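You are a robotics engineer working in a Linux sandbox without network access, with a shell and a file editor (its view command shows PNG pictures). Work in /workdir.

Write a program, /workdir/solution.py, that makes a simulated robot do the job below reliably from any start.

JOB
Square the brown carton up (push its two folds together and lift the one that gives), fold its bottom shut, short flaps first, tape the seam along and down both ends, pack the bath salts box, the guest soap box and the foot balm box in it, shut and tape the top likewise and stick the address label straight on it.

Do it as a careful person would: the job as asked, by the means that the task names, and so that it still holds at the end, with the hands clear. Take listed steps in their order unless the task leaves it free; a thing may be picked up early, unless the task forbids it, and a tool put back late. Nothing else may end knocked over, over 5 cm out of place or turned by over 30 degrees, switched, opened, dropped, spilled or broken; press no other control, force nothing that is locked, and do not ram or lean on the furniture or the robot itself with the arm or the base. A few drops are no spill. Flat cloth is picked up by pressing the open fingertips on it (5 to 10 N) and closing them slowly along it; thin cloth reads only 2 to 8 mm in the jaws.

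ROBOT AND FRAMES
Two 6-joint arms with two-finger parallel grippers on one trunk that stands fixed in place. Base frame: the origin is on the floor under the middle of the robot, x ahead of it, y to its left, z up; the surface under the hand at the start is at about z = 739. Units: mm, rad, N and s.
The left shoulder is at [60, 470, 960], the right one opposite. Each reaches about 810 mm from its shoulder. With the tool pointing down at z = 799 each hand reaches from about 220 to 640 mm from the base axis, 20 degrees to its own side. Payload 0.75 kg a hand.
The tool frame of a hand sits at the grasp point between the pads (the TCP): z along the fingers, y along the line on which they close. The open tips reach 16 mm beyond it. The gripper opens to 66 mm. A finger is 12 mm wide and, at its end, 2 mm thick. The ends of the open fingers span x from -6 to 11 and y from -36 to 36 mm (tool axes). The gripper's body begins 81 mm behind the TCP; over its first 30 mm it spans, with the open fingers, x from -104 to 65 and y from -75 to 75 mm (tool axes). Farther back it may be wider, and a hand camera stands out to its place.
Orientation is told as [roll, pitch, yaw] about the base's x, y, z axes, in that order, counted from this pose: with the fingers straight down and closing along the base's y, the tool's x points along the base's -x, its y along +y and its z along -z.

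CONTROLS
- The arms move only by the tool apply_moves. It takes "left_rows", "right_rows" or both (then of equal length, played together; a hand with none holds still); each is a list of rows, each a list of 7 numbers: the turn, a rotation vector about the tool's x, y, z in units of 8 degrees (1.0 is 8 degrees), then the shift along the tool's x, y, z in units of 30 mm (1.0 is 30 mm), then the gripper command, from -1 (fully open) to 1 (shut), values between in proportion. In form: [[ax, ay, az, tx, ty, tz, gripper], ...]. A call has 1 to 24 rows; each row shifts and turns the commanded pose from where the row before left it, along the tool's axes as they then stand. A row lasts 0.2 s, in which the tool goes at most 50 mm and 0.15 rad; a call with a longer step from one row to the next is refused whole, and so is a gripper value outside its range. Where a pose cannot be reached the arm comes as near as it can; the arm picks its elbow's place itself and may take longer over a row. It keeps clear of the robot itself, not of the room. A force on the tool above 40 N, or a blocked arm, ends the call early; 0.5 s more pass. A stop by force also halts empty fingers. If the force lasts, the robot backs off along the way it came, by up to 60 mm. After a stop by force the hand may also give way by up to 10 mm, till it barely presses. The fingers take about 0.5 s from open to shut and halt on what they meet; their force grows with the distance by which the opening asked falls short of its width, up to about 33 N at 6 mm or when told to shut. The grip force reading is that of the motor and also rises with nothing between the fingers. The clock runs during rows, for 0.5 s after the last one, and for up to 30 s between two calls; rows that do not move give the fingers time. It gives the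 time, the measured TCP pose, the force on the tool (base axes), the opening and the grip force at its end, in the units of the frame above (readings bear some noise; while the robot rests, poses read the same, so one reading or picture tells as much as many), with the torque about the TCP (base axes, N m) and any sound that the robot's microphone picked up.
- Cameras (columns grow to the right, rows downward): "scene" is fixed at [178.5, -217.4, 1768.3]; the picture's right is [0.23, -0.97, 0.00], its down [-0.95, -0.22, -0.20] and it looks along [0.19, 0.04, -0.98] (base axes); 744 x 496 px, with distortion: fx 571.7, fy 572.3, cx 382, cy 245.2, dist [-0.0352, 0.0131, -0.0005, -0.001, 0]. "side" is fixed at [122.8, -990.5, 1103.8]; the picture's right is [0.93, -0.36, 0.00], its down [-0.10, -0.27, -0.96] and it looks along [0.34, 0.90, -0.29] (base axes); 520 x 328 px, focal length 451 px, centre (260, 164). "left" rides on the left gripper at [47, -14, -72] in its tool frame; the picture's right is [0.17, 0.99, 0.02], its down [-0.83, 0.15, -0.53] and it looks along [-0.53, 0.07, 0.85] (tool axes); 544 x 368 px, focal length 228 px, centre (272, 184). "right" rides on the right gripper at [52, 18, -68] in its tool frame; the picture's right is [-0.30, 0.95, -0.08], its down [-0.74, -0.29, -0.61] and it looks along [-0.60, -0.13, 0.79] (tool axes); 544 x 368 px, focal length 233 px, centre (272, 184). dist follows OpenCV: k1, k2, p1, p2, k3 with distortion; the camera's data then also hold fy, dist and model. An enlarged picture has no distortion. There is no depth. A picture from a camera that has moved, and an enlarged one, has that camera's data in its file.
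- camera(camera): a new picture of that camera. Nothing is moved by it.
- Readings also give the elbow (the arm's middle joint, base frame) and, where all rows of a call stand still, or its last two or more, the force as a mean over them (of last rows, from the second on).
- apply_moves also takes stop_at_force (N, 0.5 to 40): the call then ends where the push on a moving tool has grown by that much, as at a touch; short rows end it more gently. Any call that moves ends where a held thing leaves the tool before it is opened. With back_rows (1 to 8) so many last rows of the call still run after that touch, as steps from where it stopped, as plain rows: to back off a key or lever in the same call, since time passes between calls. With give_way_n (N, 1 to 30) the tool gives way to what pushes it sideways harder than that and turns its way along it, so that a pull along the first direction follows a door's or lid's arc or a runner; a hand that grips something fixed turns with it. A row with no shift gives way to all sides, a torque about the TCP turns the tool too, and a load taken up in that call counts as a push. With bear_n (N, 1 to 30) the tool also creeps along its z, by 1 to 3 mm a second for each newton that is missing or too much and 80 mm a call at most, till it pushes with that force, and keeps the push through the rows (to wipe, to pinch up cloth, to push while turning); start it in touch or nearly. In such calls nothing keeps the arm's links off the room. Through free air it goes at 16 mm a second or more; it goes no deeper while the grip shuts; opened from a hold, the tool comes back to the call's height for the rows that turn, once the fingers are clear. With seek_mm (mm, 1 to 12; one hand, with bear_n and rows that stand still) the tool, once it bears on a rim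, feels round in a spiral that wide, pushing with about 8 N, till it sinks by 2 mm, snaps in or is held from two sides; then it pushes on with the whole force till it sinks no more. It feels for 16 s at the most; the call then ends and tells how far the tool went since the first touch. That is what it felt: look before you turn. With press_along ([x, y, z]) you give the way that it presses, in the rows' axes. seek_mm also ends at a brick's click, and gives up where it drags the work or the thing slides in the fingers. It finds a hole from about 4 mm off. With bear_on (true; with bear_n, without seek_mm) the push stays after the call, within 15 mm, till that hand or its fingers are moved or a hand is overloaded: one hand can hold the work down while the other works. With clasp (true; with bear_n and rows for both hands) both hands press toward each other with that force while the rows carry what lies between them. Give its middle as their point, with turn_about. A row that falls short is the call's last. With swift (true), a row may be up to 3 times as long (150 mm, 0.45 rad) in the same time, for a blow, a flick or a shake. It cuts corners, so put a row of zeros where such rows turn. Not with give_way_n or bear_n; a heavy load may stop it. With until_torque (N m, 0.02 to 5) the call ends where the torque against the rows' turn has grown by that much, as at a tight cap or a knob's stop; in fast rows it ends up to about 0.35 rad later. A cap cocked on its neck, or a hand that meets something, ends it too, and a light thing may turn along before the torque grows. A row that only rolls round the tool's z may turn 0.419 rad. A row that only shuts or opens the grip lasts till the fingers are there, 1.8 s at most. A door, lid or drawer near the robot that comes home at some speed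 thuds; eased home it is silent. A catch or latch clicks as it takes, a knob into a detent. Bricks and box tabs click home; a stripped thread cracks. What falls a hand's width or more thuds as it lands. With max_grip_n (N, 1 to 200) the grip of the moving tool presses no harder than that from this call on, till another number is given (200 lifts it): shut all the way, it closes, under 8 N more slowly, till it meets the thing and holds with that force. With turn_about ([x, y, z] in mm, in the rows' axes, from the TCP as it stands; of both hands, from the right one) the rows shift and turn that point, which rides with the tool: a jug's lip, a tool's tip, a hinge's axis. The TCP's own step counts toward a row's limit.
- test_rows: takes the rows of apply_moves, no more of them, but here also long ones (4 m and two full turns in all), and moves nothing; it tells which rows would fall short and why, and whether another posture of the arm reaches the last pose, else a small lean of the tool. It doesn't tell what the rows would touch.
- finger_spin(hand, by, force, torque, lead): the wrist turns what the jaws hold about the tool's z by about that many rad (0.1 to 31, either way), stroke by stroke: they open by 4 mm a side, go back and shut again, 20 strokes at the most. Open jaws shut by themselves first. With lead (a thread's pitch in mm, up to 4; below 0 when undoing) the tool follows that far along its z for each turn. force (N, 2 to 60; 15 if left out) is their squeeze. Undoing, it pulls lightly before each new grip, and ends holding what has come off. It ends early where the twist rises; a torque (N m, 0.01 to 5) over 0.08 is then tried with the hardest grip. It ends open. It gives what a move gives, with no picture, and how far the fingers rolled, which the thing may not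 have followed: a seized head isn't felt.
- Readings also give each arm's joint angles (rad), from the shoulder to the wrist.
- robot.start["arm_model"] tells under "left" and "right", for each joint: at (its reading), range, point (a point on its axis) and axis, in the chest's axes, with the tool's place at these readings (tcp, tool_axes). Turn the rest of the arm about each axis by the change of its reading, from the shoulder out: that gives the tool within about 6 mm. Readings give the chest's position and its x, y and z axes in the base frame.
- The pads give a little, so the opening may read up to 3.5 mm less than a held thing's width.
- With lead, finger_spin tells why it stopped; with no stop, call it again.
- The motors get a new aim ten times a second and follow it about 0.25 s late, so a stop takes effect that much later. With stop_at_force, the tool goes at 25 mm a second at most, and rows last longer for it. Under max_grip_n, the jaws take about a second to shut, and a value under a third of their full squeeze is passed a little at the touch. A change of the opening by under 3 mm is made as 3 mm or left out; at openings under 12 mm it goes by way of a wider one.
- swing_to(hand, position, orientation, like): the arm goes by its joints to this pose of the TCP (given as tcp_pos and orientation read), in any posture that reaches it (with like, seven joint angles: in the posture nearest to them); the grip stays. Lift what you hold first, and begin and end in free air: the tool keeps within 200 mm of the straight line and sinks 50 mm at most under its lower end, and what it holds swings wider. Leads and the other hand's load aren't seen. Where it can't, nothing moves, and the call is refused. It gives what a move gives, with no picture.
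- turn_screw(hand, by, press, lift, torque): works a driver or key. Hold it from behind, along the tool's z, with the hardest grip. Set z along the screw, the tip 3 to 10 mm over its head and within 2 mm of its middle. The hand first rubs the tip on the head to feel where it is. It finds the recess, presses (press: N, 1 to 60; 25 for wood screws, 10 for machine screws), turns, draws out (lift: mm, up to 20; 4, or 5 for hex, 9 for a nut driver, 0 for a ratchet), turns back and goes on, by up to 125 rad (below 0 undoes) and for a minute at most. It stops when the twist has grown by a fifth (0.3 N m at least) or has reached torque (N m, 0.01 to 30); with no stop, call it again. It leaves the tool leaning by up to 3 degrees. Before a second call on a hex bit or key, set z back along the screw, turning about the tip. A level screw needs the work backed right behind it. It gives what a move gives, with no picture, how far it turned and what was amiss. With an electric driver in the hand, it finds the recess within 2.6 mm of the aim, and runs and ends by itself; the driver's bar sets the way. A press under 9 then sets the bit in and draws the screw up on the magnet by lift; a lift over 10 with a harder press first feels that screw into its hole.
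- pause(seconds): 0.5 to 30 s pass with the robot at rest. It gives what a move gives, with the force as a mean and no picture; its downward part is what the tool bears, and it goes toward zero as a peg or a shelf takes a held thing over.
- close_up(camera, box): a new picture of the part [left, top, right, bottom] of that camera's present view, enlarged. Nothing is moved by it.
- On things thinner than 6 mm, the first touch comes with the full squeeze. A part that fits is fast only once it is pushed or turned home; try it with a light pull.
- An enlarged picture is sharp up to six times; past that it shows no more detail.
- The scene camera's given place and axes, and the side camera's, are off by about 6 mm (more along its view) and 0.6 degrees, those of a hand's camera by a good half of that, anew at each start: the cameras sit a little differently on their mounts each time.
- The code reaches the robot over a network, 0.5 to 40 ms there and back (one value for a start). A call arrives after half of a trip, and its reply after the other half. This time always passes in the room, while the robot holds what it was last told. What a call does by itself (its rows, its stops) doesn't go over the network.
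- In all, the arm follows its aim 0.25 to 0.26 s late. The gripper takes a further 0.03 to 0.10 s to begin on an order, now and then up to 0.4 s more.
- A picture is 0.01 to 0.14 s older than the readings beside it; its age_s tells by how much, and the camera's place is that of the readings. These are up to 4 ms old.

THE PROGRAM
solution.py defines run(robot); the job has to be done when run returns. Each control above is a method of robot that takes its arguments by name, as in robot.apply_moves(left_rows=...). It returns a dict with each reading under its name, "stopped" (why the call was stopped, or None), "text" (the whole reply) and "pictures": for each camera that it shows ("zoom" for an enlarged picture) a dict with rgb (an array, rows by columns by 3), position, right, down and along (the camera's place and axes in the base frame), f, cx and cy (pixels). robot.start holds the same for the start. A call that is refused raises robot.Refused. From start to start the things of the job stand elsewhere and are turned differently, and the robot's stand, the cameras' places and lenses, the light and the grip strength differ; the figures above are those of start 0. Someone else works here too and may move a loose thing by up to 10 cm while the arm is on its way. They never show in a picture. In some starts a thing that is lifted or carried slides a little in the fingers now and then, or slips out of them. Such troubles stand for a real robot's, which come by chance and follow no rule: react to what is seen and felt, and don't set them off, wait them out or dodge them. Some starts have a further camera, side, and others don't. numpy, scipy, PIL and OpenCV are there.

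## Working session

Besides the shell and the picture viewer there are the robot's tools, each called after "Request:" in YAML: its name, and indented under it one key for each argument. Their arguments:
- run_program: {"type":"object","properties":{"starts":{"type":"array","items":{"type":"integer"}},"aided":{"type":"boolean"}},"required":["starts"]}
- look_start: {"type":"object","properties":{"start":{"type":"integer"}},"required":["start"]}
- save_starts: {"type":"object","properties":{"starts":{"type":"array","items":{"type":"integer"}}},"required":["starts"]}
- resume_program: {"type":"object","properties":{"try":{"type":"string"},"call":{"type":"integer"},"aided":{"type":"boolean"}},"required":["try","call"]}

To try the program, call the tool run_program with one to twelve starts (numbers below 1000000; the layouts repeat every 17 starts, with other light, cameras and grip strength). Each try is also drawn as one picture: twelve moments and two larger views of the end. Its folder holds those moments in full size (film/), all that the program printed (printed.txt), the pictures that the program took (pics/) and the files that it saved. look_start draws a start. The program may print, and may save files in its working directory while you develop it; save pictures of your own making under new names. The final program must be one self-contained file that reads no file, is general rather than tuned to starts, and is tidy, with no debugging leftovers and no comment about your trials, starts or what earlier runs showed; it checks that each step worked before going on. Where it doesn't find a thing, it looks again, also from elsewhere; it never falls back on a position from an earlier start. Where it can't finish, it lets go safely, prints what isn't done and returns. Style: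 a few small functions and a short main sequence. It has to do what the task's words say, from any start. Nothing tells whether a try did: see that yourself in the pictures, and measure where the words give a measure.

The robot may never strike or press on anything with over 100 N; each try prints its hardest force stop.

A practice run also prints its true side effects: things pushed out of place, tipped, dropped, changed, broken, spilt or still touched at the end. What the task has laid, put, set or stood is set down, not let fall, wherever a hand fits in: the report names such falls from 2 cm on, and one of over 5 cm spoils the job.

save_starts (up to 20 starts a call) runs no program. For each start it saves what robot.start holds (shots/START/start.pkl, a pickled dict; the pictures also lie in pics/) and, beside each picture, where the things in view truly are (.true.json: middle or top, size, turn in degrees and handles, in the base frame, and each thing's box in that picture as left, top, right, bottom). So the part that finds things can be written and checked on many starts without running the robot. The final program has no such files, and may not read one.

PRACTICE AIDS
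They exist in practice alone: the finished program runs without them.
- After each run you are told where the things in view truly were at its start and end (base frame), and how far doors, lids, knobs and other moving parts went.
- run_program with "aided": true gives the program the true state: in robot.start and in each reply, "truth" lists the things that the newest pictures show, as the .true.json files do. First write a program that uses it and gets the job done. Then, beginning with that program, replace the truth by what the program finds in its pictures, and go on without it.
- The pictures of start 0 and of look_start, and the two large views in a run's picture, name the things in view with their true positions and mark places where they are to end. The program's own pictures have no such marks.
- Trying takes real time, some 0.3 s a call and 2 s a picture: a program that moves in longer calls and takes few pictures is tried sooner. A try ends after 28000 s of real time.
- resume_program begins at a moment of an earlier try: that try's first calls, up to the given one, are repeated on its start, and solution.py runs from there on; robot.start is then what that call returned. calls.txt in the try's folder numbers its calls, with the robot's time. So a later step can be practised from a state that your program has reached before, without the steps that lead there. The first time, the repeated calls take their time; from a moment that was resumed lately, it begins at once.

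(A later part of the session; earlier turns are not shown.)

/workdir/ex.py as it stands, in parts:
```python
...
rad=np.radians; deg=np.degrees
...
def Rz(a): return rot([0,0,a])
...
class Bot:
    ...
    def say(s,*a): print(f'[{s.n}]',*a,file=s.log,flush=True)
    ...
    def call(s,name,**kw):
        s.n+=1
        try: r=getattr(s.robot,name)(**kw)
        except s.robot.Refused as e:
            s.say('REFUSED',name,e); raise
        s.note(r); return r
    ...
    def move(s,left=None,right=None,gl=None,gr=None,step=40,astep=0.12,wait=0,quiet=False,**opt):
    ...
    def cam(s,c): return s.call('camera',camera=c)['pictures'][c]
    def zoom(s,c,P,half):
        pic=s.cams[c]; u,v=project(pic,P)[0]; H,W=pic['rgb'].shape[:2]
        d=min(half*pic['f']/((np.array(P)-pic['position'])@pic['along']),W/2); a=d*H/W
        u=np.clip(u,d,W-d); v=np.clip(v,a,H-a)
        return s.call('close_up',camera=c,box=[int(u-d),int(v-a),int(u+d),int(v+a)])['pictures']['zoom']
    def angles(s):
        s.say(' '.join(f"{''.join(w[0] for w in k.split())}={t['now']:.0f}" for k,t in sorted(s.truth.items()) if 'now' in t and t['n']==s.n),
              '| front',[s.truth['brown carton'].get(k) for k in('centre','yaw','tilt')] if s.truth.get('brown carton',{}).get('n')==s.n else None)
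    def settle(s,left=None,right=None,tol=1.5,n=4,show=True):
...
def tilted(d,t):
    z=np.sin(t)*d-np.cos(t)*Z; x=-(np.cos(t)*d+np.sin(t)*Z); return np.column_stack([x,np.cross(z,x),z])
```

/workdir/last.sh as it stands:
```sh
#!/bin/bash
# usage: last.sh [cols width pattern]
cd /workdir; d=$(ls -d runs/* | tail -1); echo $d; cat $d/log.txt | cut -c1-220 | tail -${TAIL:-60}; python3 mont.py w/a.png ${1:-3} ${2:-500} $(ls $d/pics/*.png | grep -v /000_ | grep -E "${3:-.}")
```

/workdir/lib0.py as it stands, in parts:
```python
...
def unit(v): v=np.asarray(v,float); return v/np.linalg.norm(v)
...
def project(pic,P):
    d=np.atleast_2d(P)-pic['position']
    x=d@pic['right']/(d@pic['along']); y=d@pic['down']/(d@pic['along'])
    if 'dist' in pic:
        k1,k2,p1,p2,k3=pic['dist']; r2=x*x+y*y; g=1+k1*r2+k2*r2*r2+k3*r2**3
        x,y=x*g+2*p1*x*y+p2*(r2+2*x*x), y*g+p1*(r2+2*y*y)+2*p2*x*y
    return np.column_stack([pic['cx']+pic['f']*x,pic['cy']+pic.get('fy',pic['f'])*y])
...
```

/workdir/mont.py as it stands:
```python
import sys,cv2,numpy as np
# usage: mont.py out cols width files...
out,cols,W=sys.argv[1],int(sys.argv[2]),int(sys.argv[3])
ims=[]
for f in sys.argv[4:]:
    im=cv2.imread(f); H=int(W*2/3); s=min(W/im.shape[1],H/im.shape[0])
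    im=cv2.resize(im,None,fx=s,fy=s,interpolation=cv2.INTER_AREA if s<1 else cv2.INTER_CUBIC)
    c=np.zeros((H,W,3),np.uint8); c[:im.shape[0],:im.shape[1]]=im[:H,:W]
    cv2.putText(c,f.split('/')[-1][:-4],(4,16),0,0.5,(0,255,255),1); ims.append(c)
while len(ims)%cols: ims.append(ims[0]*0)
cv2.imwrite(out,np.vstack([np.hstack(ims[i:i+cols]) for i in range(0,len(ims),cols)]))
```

```bash
/workdir/last.sh 4 380 zoom | sed -E 's/[a-z]{2}f=-?0 //g'
```

```text
runs/012_start8
[21] l p [364.1 -80.9 750.7] e [ 7.3 -5.4 18.3] [-0.7 -1.8 -0.5] F [-4.9, 9.4, 16.0] M [0.06, -0.03, 0.01] w 0.0 20.1
[21] bw=176 lw=4 rw=4 | front [[490.0, -37.0, 741.0], -74.0, 0]
[22] 20 [2.0, 0.6, 1.5]
[22] bw=176 lw=4 rw=4 | front [[490.0, -37.0, 741.0], -74.0, 0]
[23] 10 [1.4, 0.2, 2.8]
[23] bw=176 lw=4 rw=4 | front [[490.0, -37.0, 741.0], -74.0, 0]
[24] 40 [0.5, -0.5, -3.9]
[24] bw=176 lw=4 rw=4 | front [[490.0, -37.0, 741.0], -74.0, 0]
[25] 55 [0.0, 0.0, -4.6]
[25] bw=176 lw=4 rw=4 | front [[490.0, -37.0, 741.0], -74.0, 0]
[26] 45 [5.7, 1.9, 1.1]
[26] bw=176 lw=4 rw=4 | front [[490.0, -37.0, 741.0], -74.0, 0]
[27] 35 [0.9, 0.8, 2.9]
[27] bw=176 lw=4 rw=4 | front [[490.0, -37.0, 741.0], -74.0, 0]
[28] 25 [2.0, 0.9, 1.9]
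[28] bw=176 lw=4 rw=4 | front [[490.0, -37.0, 741.0], -74.0, 0]
[29] 55 [0.6, -0.2, -3.9]
[29] bw=176 lw=4 rw=4 | front [[490.0, -37.0, 741.0], -74.0, 0]
[30] 70 [-0.2, -1.1, -3.5]
[30] bw=176 lw=4 rw=4 | front [[490.0, -37.0, 741.0], -74.0, 0]
[31] 85 [-8.7, -4.8, -1.0]
[31] bw=176 lw=4 rw=4 | front [[490.0, -37.0, 741.0], -74.0, 0]
[32] 100 [-7.8, -5.7, -0.2]
[32] bw=176 lw=4 rw=4 | front [[490.0, -37.0, 741.0], -74.0, 0]
[33] 115 [-9.4, -7.1, -1.8]
[33] bw=176 lw=4 rw=4 | front [[490.0, -37.0, 741.0], -74.0, 0]
[35] 105 [10.9, 7.2, -0.7]
[35] bw=176 lw=4 rw=4 | front [[490.0, -37.0, 741.0], -74.0, 0]
[36] 95 [11.1, 5.9, -1.1]
[36] bw=176 lw=4 rw=4 | front [[490.0, -37.0, 741.0], -74.0, 0]
[37] 85 [11.2, 5.7, -0.6]
[37] bw=176 lw=4 rw=4 | front [[490.0, -37.0, 741.0], -74.0, 0]
[38] 75 [11.7, 4.7, -0.1]
[38] bw=176 lw=4 rw=4 | front [[490.0, -37.0, 741.0], -74.0, 0]
[39] 65 [8.8, 4.3, -0.8]
[39] bw=176 lw=4 rw=4 | front [[490.0, -37.0, 741.0], -74.0, 0]
[41] bw=176 lw=4 rw=4 | front [[490.0, -37.0, 741.0], -74.0, 0]
[42] bw=176 lw=4 rw=4 | front [[490.0, -37.0, 741.0], -74.0, 0]
```

View /workdir/w/a.png

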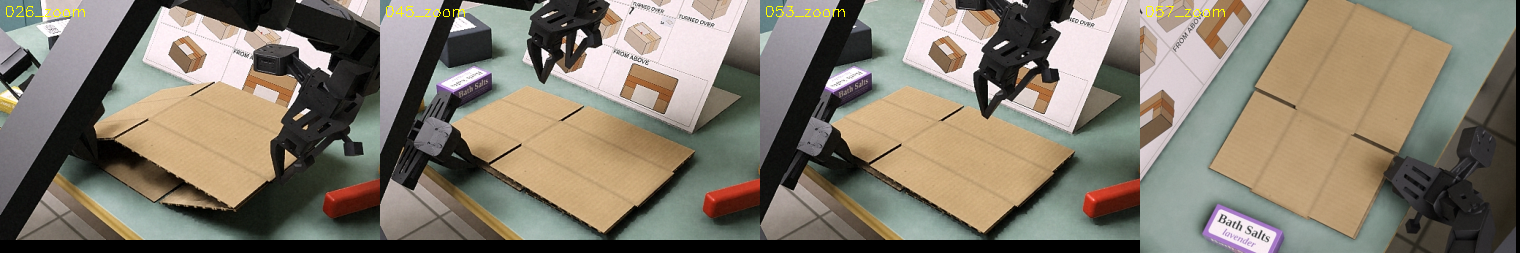

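```bash
cd /workdir; python3 - <<'EOF'
s=open('ex.py').read()
s=s.replace("""if 'now' in t and t['n']==s.n),""","""if 'now' in t and t['n']==s.n and abs(t['now'])>=0.5 and k not in('back wall',)),""")
open('ex.py','w').write(s)
EOF
cat > solution.py <<'EOF'
import sys
sys.path.insert(0,'/workdir')
from ex import *
def run(robot):
    b=Bot(robot,('011_start8',19)); o,ex,ey=[b.v[k] for k in('o','ex','ey')]
    RR=b.cmd['right'][1]; tr=lambda tip:(tip-16*RR[:,2],RR)
    def arc(th,d=92): t=rad(th); return o+ex*(d+146*np.cos(t))+Z*(146*np.sin(t)+3)
    for th in (40,50):
        b.move(None,tr(arc(th,104)),step=6,wait=2,quiet=True); b.say(th,b.r['right_force']); b.angles()
    for th in (35,20): b.move(None,tr(arc(th,125)),step=6,wait=2,quiet=True); b.angles()
    b.move(None,tr(arc(20,150)),step=6,wait=2,quiet=True); b.angles()
    b.call('pause',seconds=10); b.angles()
    b.zoom('side',o+ex*75+Z*70,300)
    p,R=b.cmd['left']; b.move((p-ey*15+Z*30,R),step=10,quiet=True); b.move((p-ey*60+Z*130,R),quiet=True); b.angles()
    o=np.array([*b.truth['brown carton']['centre'][:2],o[2]]); b.v['o']=o
    RL=tilted(ex,rad(25)); tl=lambda tip:(tip-16*RL[:,2],RL)
    b.move(tl(o-ex*122-ey*20+Z*130),gl=-1,quiet=True)
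    b.move(tl(o-ex*122-ey*20+Z*20),step=20,quiet=True)
    b.move(tl(o-ex*122-ey*20-Z*10),step=5); b.angles()
    t0=b.truth['left wall']['now']
    b.move(None,tr(arc(t0-4,140)),quiet=True)
    for th in (t0-4,t0+10,t0+20,60,75,90,100,110):
        b.move(None,tr(arc(th,85)),step=6,wait=2,quiet=True); b.say(th,b.r['right_force']); b.angles()
    b.zoom('side',o+ex*75+Z*70,300)
    b.move(None,tr(arc(100,190)),step=6,wait=2,quiet=True); b.angles()
    b.call('pause',seconds=20); b.angles()
    b.zoom('side',o+ex*75+Z*70,300)
EOF
```

```text
(no output)
```

Request:
resume_program:
  try: "011_start8"
  call: 19
  aided: true

```text
start 8: the program ran to its end; ended at 107 s after 25 calls; force stops 0; side effects: gift carton left is still touched; gift carton right is still touched; picture: runs/013_start8/film.png
truly, at the start (base frame, mm): brown carton middle [495.0, -66.0, 741.0], turned -76.0 degrees; bath salts box middle [458.0, 141.0, 758.0], turned -160.0 degrees; brown carton inside top [451.0, -77.0, 818.0], turned -76.0 degrees; guest soap box middle [328.0, 153.0, 754.0], turned -63.0 degrees; foot balm box middle [361.0, 325.0, 756.0], turned 5.0 degrees; address label middle [503.0, 329.0, 814.0], turned -91.0 degrees; brown carton front bottom flap middle [408.0, -88.0, 741.0], turned to 0.0 degrees (shut 90.0, open 0.0); brown carton left bottom flap middle [404.0, -53.0, 747.0], turned to 0.0 degrees (shut 90.0, open 0.0); brown carton back bottom flap middle [445.0, -233.0, 750.0], turned to 0.0 degrees (shut 90.0, open 0.0); brown carton left wall middle [486.0, -32.0, 747.0], turned to 2.0 degrees (shut 90.0, open 0.0); label feeder middle [529.0, 328.0, 777.0], turned -91.0 degrees; brown carton back wall middle [531.0,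 -212.0, 750.0], turned to 178.0 degrees (shut 90.0, open 0.0); brown carton right bottom flap middle [457.0, -266.0, 744.0], turned to -0.0 degrees (shut 90.0, open 0.0); brown carton right wall middle [540.0, -246.0, 744.0], turned to 2.0 degrees (shut 90.0, open 0.0); brown carton left top flap middle [569.0, -11.0, 747.0], turned to 0.0 degrees (shut 90.0, open 0.0); brown carton front top flap middle [581.0, -45.0, 741.0], turned to 0.0 degrees (shut 90.0, open 0.0)
truly, at the end (base frame, mm): brown carton middle [495.0, -54.0, 747.0], turned -75.0 degrees; bath salts box middle [458.0, 141.0, 758.0], turned -160.0 degrees; brown carton inside top [451.0, -61.0, 824.0], turned -75.0 degrees; guest soap box middle [328.0, 153.0, 754.0], turned -63.0 degrees; foot balm box middle [361.0, 325.0, 756.0], turned 5.0 degrees; address label middle [503.0, 329.0, 814.0], turned -91.0 degrees; brown carton left wall middle [475.0, 21.0, 811.0], turned to 60.1 degrees (shut 90.0, open 0.0); brown carton right wall middle [532.0, -194.0, 822.0], turned to 60.1 degrees (shut 90.0, open 0.0); brown carton left top flap middle [557.0, 43.0, 811.0], turned to 0.0 degrees (shut 90.0, open 0.0); brown carton right bottom flap middle [450.0, -216.0, 821.0], turned to 0.2 degrees (shut 90.0, open 0.0); brown carton left bottom flap middle [393.0, 0.0, 811.0], turned to 0.0 degrees (shut 90.0, open 0.0); brown carton right top flap middle [614.0, -173.0, 821.0], turned to -0.0 degrees (shut 90.0, open 0.0); brown carton back wall middle [512.0, -119.0, 885.0], turned to 119.9 degrees (shut 90.0, open 0.0); brown carton front top flap middle [581.0, -31.0, 747.0], turned to 0.5 degrees (shut 90.0, open 0.0); brown carton back bottom flap middle [426.0, -141.0, 885.0], turned to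 0.0 degrees (shut 90.0, open 0.0); brown carton back top flap middle [598.0, -96.0, 885.0], turned to 0.0 degrees (shut 90.0, open 0.0)
truly, parts that move: brown carton front bottom flap turns from 90 (shut) to 0 (open) degrees: 0 at the start, 0 to 1.1 on the way, 0.5 at the end; brown carton left bottom flap turns from 90 (shut) to 0 (open) degrees: 0 at the start, 0 to 0 on the way, 0 at the end; brown carton back bottom flap turns from 90 (shut) to 0 (open) degrees: 0 at the start, 0 to 0 on the way, 0 at the end; brown carton left wall turns from 90 (shut) to 0 (open) degrees: 2 at the start, 2 to 73.4 on the way, 60.1 at the end; brown carton back wall turns from 90 (shut) to 0 (open) degrees: 178 at the start, 106.6 to 178 on the way, 119.9 at the end; brown carton right bottom flap turns from 90 (shut) to 0 (open) degrees: -0 at the start, -0 to 0.2 on the way, 0.2 at the end; brown carton right wall turns from 90 (shut) to 0 (open) degrees: 2 at the start, 2 to 73.4 on the way, 60.1 at the end; brown carton left top flap turns from 90 (shut) to 0 (open) degrees: 0 at the start, 0 to 0 on the way, 0 at the end
```

```bash
/workdir/last.sh 3 400 zoom
```

```text
runs/013_start8
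[20] 40 [3.8, -4.5, -2.2]
[20] fbf=1 lw=36 rw=36 | front [[499.0, -71.0, 742.0], -75.0, 1]
[21] 50 [2.6, -4.7, -0.7]
[21] lw=46 rw=46 | front [[499.0, -71.0, 741.0], -75.0, 0]
[22] lw=13 rw=13 | front [[499.0, -70.0, 741.0], -75.0, 0]
[23] lw=13 rw=13 | front [[499.0, -70.0, 741.0], -75.0, 0]
[24] lw=13 rw=13 | front [[499.0, -70.0, 741.0], -75.0, 0]
[25] lw=13 rw=13 | front [[499.0, -71.0, 741.0], -75.0, 0]
[28] lw=13 rw=13 | front [[499.0, -71.0, 741.0], -75.0, 0]
[31] l p [452.3  50.1 756.9] e [ 3.9  1.  13.4] [-0.2 -0.6 -0.2] F [-12.1, 15.3, 21.5] M [0.06, 0.75, -0.48] w 65.9 1.0
[31] lw=13 rw=13 | front [[499.0, -71.0, 741.0], -75.0, 0]
[33] 9.0 [8.4, -4.0, 1.2]
[33] lw=12 rw=12 | front [[495.0, -64.0, 741.0], -74.0, 0]
[34] 23.0 [5.8, -4.6, -2.1]
[34] lw=22 rw=22 | front [[495.0, -64.0, 741.0], -75.0, 0]
[35] 33.0 [3.1, -6.1, -2.4]
[35] lw=31 rw=31 | front [[494.0, -64.0, 742.0], -74.0, 1]
[36] 60 [-0.1, -6.1, 2.1]
[36] lw=60 rw=60 | front [[496.0, -64.0, 742.0], -73.0, 1]
[37] 75 [-6.5, -9.4, -1.2]
[37] lw=72 rw=72 | front [[498.0, -65.0, 747.0], -73.0, 2]
[38] 90 [-6.9, -18.1, 0.1]
[38] fbf=0 lw=72 rw=72 | front [[503.0, -65.0, 748.0], -71.0, 3]
[39] STOP ['stopped in row 6 (right hand): the arm was blocked (hand on something outside); the commanded pose is now the measured one']
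[39] 100 [6.8, 1.2, 0.6]
[39] fbf=0 lw=73 rw=73 | front [[507.0, -63.0, 745.0], -70.0, 2]
[40] STOP ['stopped in row 19 (right hand): the arm was blocked (hand on something outside); the commanded pose is now the measured one']
[40] 110 [-0.3, -1.7, 0.7]
[40] fbf=0 lw=73 rw=73 | front [[522.0, -47.0, 744.0], -75.0, 2]
[42] ftf=0 lw=62 rw=62 | front [[504.0, -53.0, 746.0], -78.0, 3]
[43] ftf=0 lw=60 rw=60 | front [[495.0, -54.0, 747.0], -75.0, 3]
```

View /workdir/w/a.png

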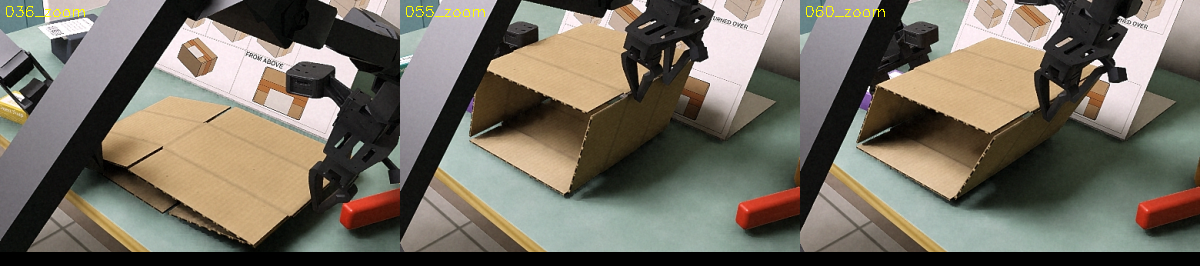

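```bash
cd /workdir
cat > solution.py <<'EOF'
import sys
sys.path.insert(0,'/workdir')
from ex import *
def run(robot):
    b=Bot(robot)
    g=np.array([477,-505,761.]); a=rad(19); G=Rz(a)
    z=b.zoom('scene',g,230); pickle.dump((z,g,G),open('out.pkl','wb'))
    hd=G@unit([1,0.27,0]); H=g+G@[-80,-14,0]
    R=tilted(hd,rad(0))
    b.move(None,(H+Z*120,R),quiet=True)
    b.move(None,(H+Z*40,R),quiet=True); b.settle(None,(H+Z*40,R))
    b.cam('right')
    b.move(None,(b.cmd['right'][0]-Z*42,R),step=10); b.settle(None,(H,R))
    b.move(gr=1,wait=4)
    def gun():
        t=b.truth.get('red tape gun',{}); b.say(t.get('n'),t.get('centre'),t.get('yaw'),t.get('tilt'),t.get('handles'))
    gun()
    b.move(None,(H+Z*150,R),step=15,wait=3); b.zoom('side',g+Z*120,260); gun()
    b.call('pause',seconds=5); gun()
    b.cam('right')
EOF
```

```text
(no output)
```

Request:
run_program:
  starts: [1]
  aided: true

```text
start 1: the program ran to its end; ended at 19 s after 15 calls; force stops 0; side effects: gift gun is still touched; picture: runs/014_start1/film.png
truly, at the start (base frame, mm): brown carton middle [407.0, -114.0, 734.0], turned -80.0 degrees; bath salts box middle [464.0, 259.0, 751.0], turned -79.0 degrees; brown carton inside top [363.0, -122.0, 811.0], turned -80.0 degrees; guest soap box middle [323.0, 57.0, 746.0], turned 39.0 degrees; foot balm box middle [342.0, 286.0, 749.0], turned -147.0 degrees; address label middle [554.0, 130.0, 807.0], turned -88.0 degrees; brown carton left bottom flap middle [318.0, -94.0, 740.0], turned to 0.0 degrees (shut 90.0, open 0.0); brown carton front bottom flap middle [320.0, -129.0, 734.0], turned to 0.0 degrees (shut 90.0, open 0.0); brown carton left wall middle [401.0, -79.0, 740.0], turned to 2.0 degrees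 (shut 90.0, open 0.0); brown carton back bottom flap middle [345.0, -277.0, 743.0], turned to 0.0 degrees (shut 90.0, open 0.0); brown carton back wall middle [433.0, -262.0, 743.0], turned to 178.0 degrees (shut 90.0, open 0.0); brown carton left top flap middle [485.0, -65.0, 740.0], turned to 0.0 degrees (shut 90.0, open 0.0); brown carton right bottom flap middle [355.0, -311.0, 737.0], turned to -0.0 degrees (shut 90.0, open 0.0); brown carton front top flap middle [495.0, -99.0, 734.0], turned to 0.0 degrees (shut 90.0, open 0.0); brown carton right wall middle [439.0, -297.0, 737.0], turned to 2.0 degrees (shut 90.0, open 0.0); brown carton back top flap middle [520.0, -247.0, 743.0], turned to 0.0 degrees (shut 90.0, open 0.0)
truly, at the end (base frame, mm): brown carton middle [407.0, -114.0, 734.0], turned -80.0 degrees; bath salts box middle [464.0, 259.0, 751.0], turned -79.0 degrees; brown carton inside top [363.0, -122.0, 811.0], turned -80.0 degrees; guest soap box middle [323.0, 57.0, 746.0], turned 39.0 degrees; foot balm box middle [342.0, 286.0, 749.0], turned -147.0 degrees; address label middle [554.0, 130.0, 807.0], turned -88.0 degrees; red tape gun middle [441.0, -487.0, 847.0], turned 39.0 degrees; brown carton right bottom flap middle [355.0, -311.0, 737.0], turned to -0.0 degrees (shut 90.0, open 0.0); brown carton right wall middle [439.0, -297.0, 737.0], turned to 2.0 degrees (shut 90.0, open 0.0); brown carton back bottom flap middle [345.0, -277.0, 743.0], turned to 0.0 degrees (shut 90.0, open 0.0); brown carton back wall middle [433.0, -262.0, 743.0], turned to 178.0 degrees (shut 90.0, open 0.0); brown carton right top flap middle [523.0, -282.0, 737.0], turned to -0.0 degrees (shut 90.0, open 0.0); brown carton back top flap middle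 [520.0, -247.0, 743.0], turned to 0.0 degrees (shut 90.0, open 0.0); label feeder middle [580.0, 131.0, 770.0], turned -88.0 degrees; brown carton left bottom flap middle [318.0, -94.0, 740.0], turned to 0.0 degrees (shut 90.0, open 0.0); brown carton left wall middle [401.0, -79.0, 740.0], turned to 2.0 degrees (shut 90.0, open 0.0)
truly, parts that move: brown carton left bottom flap turns from 90 (shut) to 0 (open) degrees: 0 at the start, 0 to 0 on the way, 0 at the end; brown carton front bottom flap turns from 90 (shut) to 0 (open) degrees: 0 at the start, 0 to 0 on the way, 0 at the end; brown carton left wall turns from 90 (shut) to 0 (open) degrees: 2 at the start, 2 to 2 on the way, 2 at the end; brown carton back bottom flap turns from 90 (shut) to 0 (open) degrees: 0 at the start, 0 to 0 on the way, 0 at the end; brown carton back wall turns from 90 (shut) to 0 (open) degrees: 178 at the start, 178 to 178 on the way, 178 at the end; brown carton left top flap turns from 90 (shut) to 0 (open) degrees: 0 at the start, 0 to 0 on the way, 0 at the end; brown carton right bottom flap turns from 90 (shut) to 0 (open) degrees: -0 at the start, -0 to -0 on the way, -0 at the end; brown carton front top flap turns from 90 (shut) to 0 (open) degrees: 0 at the start, 0 to 0 on the way, 0 at the end
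```

```bash
cd /workdir; ./last.sh 4 380; d=$(ls -d runs/* | tail -1); python3 - <<EOF
from ex import *
z,g,G=pickle.load(open('$d/out.pkl','rb'))
s=4.; us=np.arange(-180,180,1/s); vs=np.arange(80,-80,-1/s); U,V=np.meshgrid(us,vs)
P=g+U.reshape(-1,1)*G[:,0]+V.reshape(-1,1)*G[:,1]+Z*25
m=project(z,P).astype(np.float32).reshape(*U.shape,2)
im=cv2.remap(z['rgb'],m[...,0],m[...,1],cv2.INTER_CUBIC); im=(255*(im/255.)**0.7).astype(np.uint8)
for u in range(-160,180,20):
    cv2.line(im,(int((u+180)*s),0),(int((u+180)*s),639),(90,160,255),1); cv2.putText(im,str(u),(int((u+180)*s)-12,634),0,0.45,(255,0,0))
for v in range(-60,80,20):
    cv2.line(im,(0,int((80-v)*s)),(1439,int((80-v)*s)),(90,160,255),1); cv2.putText(im,str(v),(0,int((80-v)*s)-2),0,0.45,(255,0,0))
a=cv2.imread('w/a.png'); a=cv2.resize(a,(1440,int(a.shape[0]*1440/a.shape[1])))
cv2.imwrite('w/a.png',np.vstack([im[:,:,::-1],a])); print(G.T@(z['position']-g))
EOF
```

```text
runs/014_start1
[4] r settled 1 [-0.8  0.1 -1. ]
[6] r p [ 405.3 -542.2  757.6] e [2.3 4.2 1.4] [ 0.7 -0.3 -0.1] F [2.2, 0.3, 2.1] M [0.02, 0.13, 0.04] w 66.0 0.0
[10] r settled 3 [ 1.3 -1.1  0.6]
[11] r p [ 409.2 -546.3  762.2] e [-2.7  4.5 -7. ] [ 1.4  0.6 -1.1] F [2.0, -1.2, 0.3] M [-0.04, -0.14, -0.12] w 22.9 32.7
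[11] 11 [467.0, -493.0, 762.0] 30.0 1 [[395.0, -555.0, 762.0]]
[12] r p [ 399.9 -541.   898.6] e [ -6.    3.3 -12.4] [1.2 1.8 0.3] F [0.9, -0.1, -6.6] M [-0.25, -0.06, 0.02] w 21.7 32.6
[13] 13 [441.0, -487.0, 847.0] 39.0 38 [[394.0, -546.0, 904.0]]
[14] 14 [441.0, -487.0, 847.0] 39.0 38 [[394.0, -546.0, 904.0]]
[ 327.3  540.9 1014.1]
```

View /workdir/w/a.png

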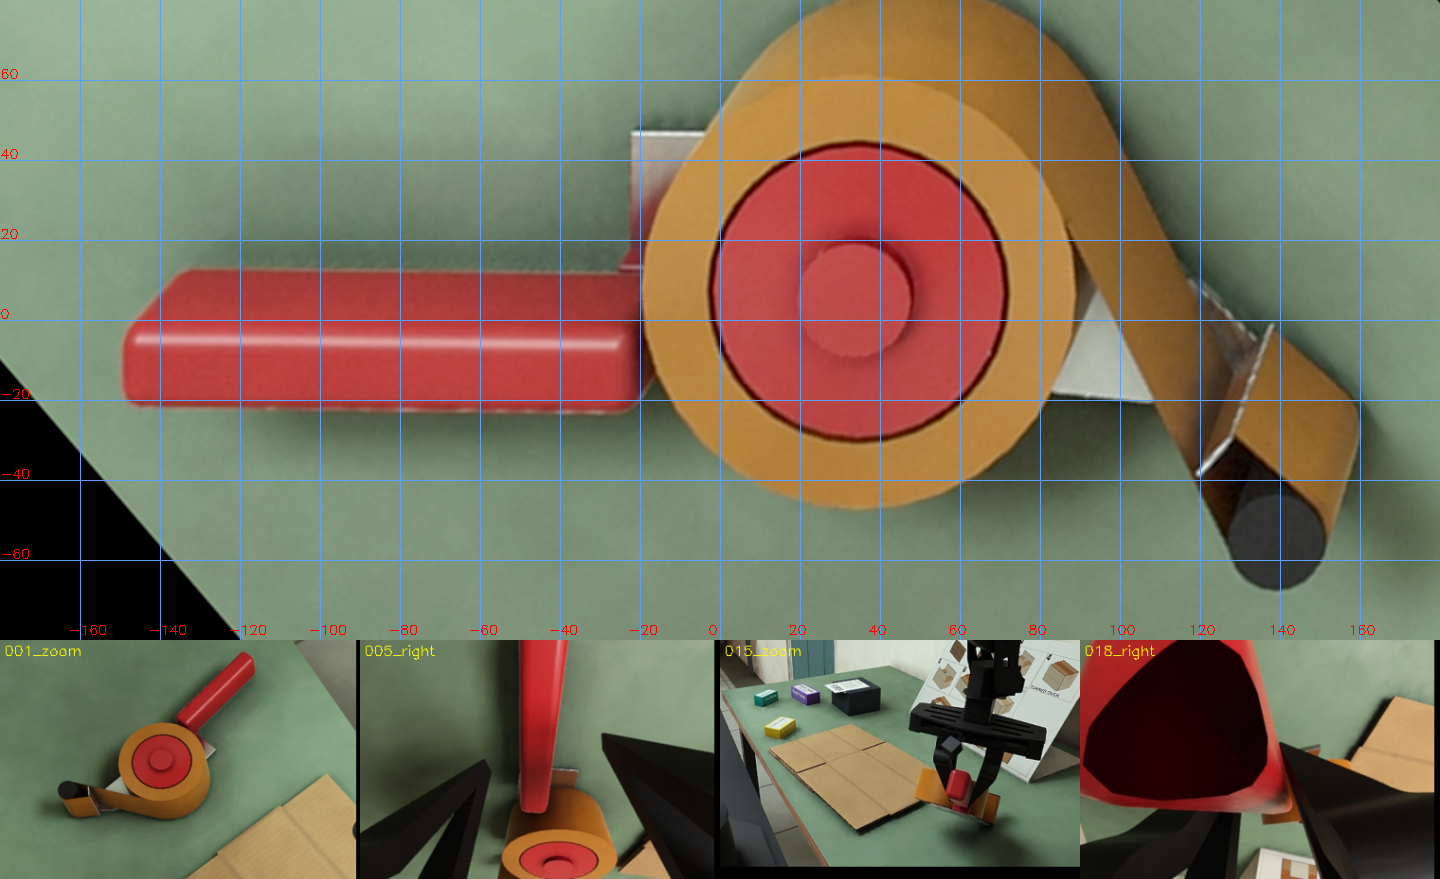

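```bash
cd /workdir; ls; ls runs; cat ex.py; cat lib0.py; cat last.sh; nproc; free -g
```

```text
__pycache__
ex.py
fitk.py
last.sh
lib0.py
mont.py
pics
runs
shots
solution.py
start0
w
002_start2
003_start3
004_start2
005_start1
006_start1
007_start8
008_start1
009_start1
010_start5
011_start8
012_start8
013_start8
014_start1
"""experiment framework"""
import numpy as np, cv2, json, os, pickle, time
from lib0 import *
np.set_printoptions(precision=1,suppress=True,linewidth=200)
X,Y,Z=np.eye(3)
rad=np.radians; deg=np.degrees
SIDE={'left':-1,'right':1}
LIM=np.array([[-3.054,3.054],[-1.815,1.222],[0.035,3.107],[-3.054,3.054],[-1.833,2.199],[-3.054,3.054]])
def Rz(a): return rot([0,0,a])
def Ry(a): return rot([0,a,0])
def Rx(a): return rot([a,0,0])
def shoulder(h): return np.array([60,-470*SIDE[h],960.])
def joints(r,h):
    q=np.array(r[h+'_joint angles'])[[0,1,3,4,5,6]]; q[[0,3,5]]*=SIDE[h]; return q
def fk(h,q,full=False):
    A=Rz(q[0])@Ry(q[1]); e=shoulder(h)+A@[60,0,300]; B=A@Ry(q[2]); w=e+B@[0,0,300]
    C=B@Rz(q[3]); R=C@Ry(q[4])@Rz(q[5]); p=w+200*R[:,2]
    if full:
        ax=[Z,A[:,1],A[:,1],B[:,2],C[:,1],R[:,2]]; pt=[shoulder(h)]*2+[e,w,w,w]
        J=np.array([np.r_[np.cross(a,p-c),a] for a,c in zip(ax,pt)]).T
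        return p,R,J,e,w
    return p,R
def ik(h,p,R,flip=False):
    d=p-200*R[:,2]-shoulder(h); q1=np.arctan2(d[1],d[0]); r=np.hypot(*d[:2]); D=np.linalg.norm(d); a=np.hypot(60,300); o=np.arctan2(60,300)
    c=(D*D-a*a-300**2)/(2*a*300)
    if abs(c)>1: return None
    b=np.arccos(c); q2=np.arctan2(r,d[2])-np.arctan2(300*np.sin(b),a+300*np.cos(b))-o; q3=b+o
    M=(Rz(q1)@Ry(q2+q3)).T@R; q5=np.arccos(np.clip(M[2,2],-1,1)); s=-1 if flip else 1
    return np.array([q1,q2,q3,np.arctan2(s*M[1,2],s*M[0,2]),s*q5,np.arctan2(s*M[2,1],-s*M[2,0])])
def margin(q): return -9 if q is None else float(np.min(np.minimum(q-LIM[:,0],LIM[:,1]-q)))
def lerp(a,b,t): return a[0]+(b[0]-a[0])*t, a[1]@rot(logr(a[1].T@b[1])*t)
class Bot:
    def __init__(s,robot,resume=None):
        s.robot=robot; s.r=robot.start; s.n=0; s.hist={}; s.log=open('log.txt','w'); s.v={}
        s.cmd={h:pose(s.r,h) for h in SIDE} if not resume else None; s.g={h:-1 for h in SIDE}; s.truth={}; s.cams={}
        if resume:
            s.hist={k:v for k,v in pickle.load(open(f'/workdir/runs/{resume[0]}/hist.pkl','rb')).items() if k<=resume[1]}
            s.n=resume[1]; s.cmd,s.g,s.r,s.v,s.truth,s.cams=pickle.loads(s.hist[s.n])
        else:
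            s.cams={c:{**p,'rgb':p['rgb'][:,:,:0]} for c,p in s.r['pictures'].items()}
            s.note(s.r)
    def say(s,*a): print(f'[{s.n}]',*a,file=s.log,flush=True)
    def note(s,r):
        for t in r.get('truth',[]): s.truth[t['name'].replace('brown carton ','')]={**t,'n':s.n}
        if 'left_tcp_pos' in r: s.r={k:v for k,v in r.items() if k not in('pictures','truth')}
        s.save()
    def save(s):
        s.hist[s.n]=pickle.dumps((s.cmd,s.g,s.r,s.v,s.truth,s.cams)); pickle.dump(s.hist,open('hist.pkl','wb'))
    def call(s,name,**kw):
        s.n+=1
        try: r=getattr(s.robot,name)(**kw)
        except s.robot.Refused as e:
            s.say('REFUSED',name,e); raise
        s.note(r); return r
    def pose(s,h): return pose(s.r,h)
    def move(s,left=None,right=None,gl=None,gr=None,step=40,astep=0.12,wait=0,quiet=False,**opt):
        paths={h:([p] if isinstance(p,tuple) else list(p)) for h,p in(('left',left),('right',right)) if p is not None}
        for h,g in(('left',gl),('right',gr)):
            if g is not None: s.g[h]=g; paths.setdefault(h,[s.cmd[h]])
        m=max(map(len,paths.values())); way={h:[s.cmd[h]] for h in paths}
        for h in paths: paths[h]=[(np.array(p,float),R) for p,R in paths[h]]; paths[h]+=[paths[h][-1]]*(m-len(paths[h]))
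        for i in range(m):
            n=int(max(max(1,np.ceil(np.linalg.norm(paths[h][i][0]-way[h][-1][0])/step),np.ceil(np.linalg.norm(logr(way[h][-1][1].T@paths[h][i][1]))/astep)) for h in paths))
            for h in paths:
                a=way[h][-1]; way[h]+=[lerp(a,paths[h][i],(k+1)/n) for k in range(n)]
        for h in way:
            way[h]+=[way[h][-1]]*wait
            mg=min(max(margin(ik(h,*w)),margin(ik(h,*w,True))) for w in way[h])
            if mg<0.02: s.say('WARN reach',h,round(mg,2))
        N=len(way[h])-1
        for i in range(0,N,24):
            kw={h+'_rows':[[float(x) for x in(*(logr(a[1].T@b[1])/rad(8)),*(a[1].T@(b[0]-a[0])/30),s.g[h])] for a,b in zip(w[i:i+24],w[i+1:i+25])] for h,w in way.items()}
            for h in way: s.cmd[h]=way[h][min(i+24,N)]
            r=s.call('apply_moves',**kw,**opt)
            extra=[l for l in r['text'].split('\n') if not l.startswith(('left_','right_','chest','t:','right joints allow','left joints allow'))]
            extra=[l for l in extra if not l.startswith('stops so far')]
            if r['stopped'] or extra: s.say('STOP',extra)
            if r['stopped']:
                if 'now the measured' in r['stopped']: s.cmd={h:s.pose(h) for h in SIDE}; s.save()
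                break
        if not quiet:
            for h in way: s.show(h)
        return r
    def show(s,h):
        p,R=s.pose(h); c=s.cmd[h]
        s.say(h[0],'p',p,'e',p-c[0],deg(logr(R@c[1].T)),'F',s.r[h+'_force'],'M',s.r[h+'_moment'],'w',s.r[h+'_grip_width'],s.r[h+'_finger_force'])
    def cam(s,c): return s.call('camera',camera=c)['pictures'][c]
    def zoom(s,c,P,half):
        pic=s.cams[c]; u,v=project(pic,P)[0]; H,W=pic['rgb'].shape[:2]
        d=min(half*pic['f']/((np.array(P)-pic['position'])@pic['along']),W/2); a=d*H/W
        u=np.clip(u,d,W-d); v=np.clip(v,a,H-a)
        return s.call('close_up',camera=c,box=[int(u-d),int(v-a),int(u+d),int(v+a)])['pictures']['zoom']
    def angles(s):
        s.say(' '.join(f"{''.join(w[0] for w in k.split())}={t['now']:.0f}" for k,t in sorted(s.truth.items()) if 'now' in t and t['n']==s.n and abs(t['now'])>=0.5 and k not in('back wall',)),
              '| front',[s.truth['brown carton'].get(k) for k in('centre','yaw','tilt')] if s.truth.get('brown carton',{}).get('n')==s.n else None)
    def settle(s,left=None,right=None,tol=1.5,n=4,show=True):
        T={h:t for h,t in(('left',left),('right',right)) if t is not None}
        for k in range(n):
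            new={}
            for h,(p,R) in T.items():
                q,Q=s.pose(h)
                if np.linalg.norm(p-q)>tol: new[h]=(s.cmd[h][0]+(p-q),R@Q.T@s.cmd[h][1])
            if not new: break
            s.move(**new,quiet=True)
        if show:
            for h,(p,R) in T.items(): s.say(h[0],'settled',k,s.pose(h)[0]-p)
def tilted(d,t):
    z=np.sin(t)*d-np.cos(t)*Z; x=-(np.cos(t)*d+np.sin(t)*Z); return np.column_stack([x,np.cross(z,x),z])
import numpy as np, cv2, json, os
from scipy.spatial.transform import Rotation as Rot
R0=np.diag([-1.,1.,-1.])
def rot(v): return Rot.from_rotvec(np.asarray(v,float)).as_matrix()
def logr(R): return Rot.from_matrix(R).as_rotvec()
def rpy2R(o): return Rot.from_euler('xyz',o).as_matrix()@R0
def R2rpy(R): return Rot.from_matrix(R@R0).as_euler('xyz')
def unit(v): v=np.asarray(v,float); return v/np.linalg.norm(v)
def frame(z,y):
    z=unit(z); y=np.asarray(y,float); y=unit(y-z*(y@z)); return np.column_stack([np.cross(y,z),y,z])
def pose(r,h): return np.array(r[h+'_tcp_pos']),rpy2R(r[h+'_orientation'])
def project(pic,P):
    d=np.atleast_2d(P)-pic['position']
    x=d@pic['right']/(d@pic['along']); y=d@pic['down']/(d@pic['along'])
    if 'dist' in pic:
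        k1,k2,p1,p2,k3=pic['dist']; r2=x*x+y*y; g=1+k1*r2+k2*r2*r2+k3*r2**3
        x,y=x*g+2*p1*x*y+p2*(r2+2*x*x), y*g+p1*(r2+2*y*y)+2*p2*x*y
    return np.column_stack([pic['cx']+pic['f']*x,pic['cy']+pic.get('fy',pic['f'])*y])
def zoom(robot,pic,cam,P,half):
    u,v=project(pic,P)[0]; H,W=pic['rgb'].shape[:2]
    s=half*pic['f']/((np.array(P)-pic['position'])@pic['along']); a=s*H/W
    u=np.clip(u,s,W-s); v=np.clip(v,a,H-a)
    return robot.close_up(camera=cam,box=[int(u-s),int(v-a),int(u+s),int(v+a)])['pictures']['zoom']
def rows_between(p0,Ra,p1,Rb,g,n=None,step=40,astep=0.12):
    w=logr(Ra.T@Rb); n=n or int(max(1,np.ceil(np.linalg.norm(p1-p0)/step),np.ceil(np.linalg.norm(w)/astep)))
    rows=[]; R=Ra
    for i in range(n):
        rows.append([*(w/n/np.radians(8)),*(R.T@(p1-p0)/n/30),g]); R=R@rot(w/n)
    return [[float(x) for x in r] for r in rows]
#!/bin/bash
# usage: last.sh [cols width pattern]
cd /workdir; d=$(ls -d runs/* | tail -1); echo $d; cat $d/log.txt | cut -c1-220 | tail -${TAIL:-60}; python3 mont.py w/a.png ${1:-3} ${2:-500} $(ls $d/pics/*.png | grep -v /000_ | grep -E "${3:-.}")
2
               total        used        free      shared  buff/cache   available
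Mem:               3           0           3           0           0           3
Swap:              0           0           0
```

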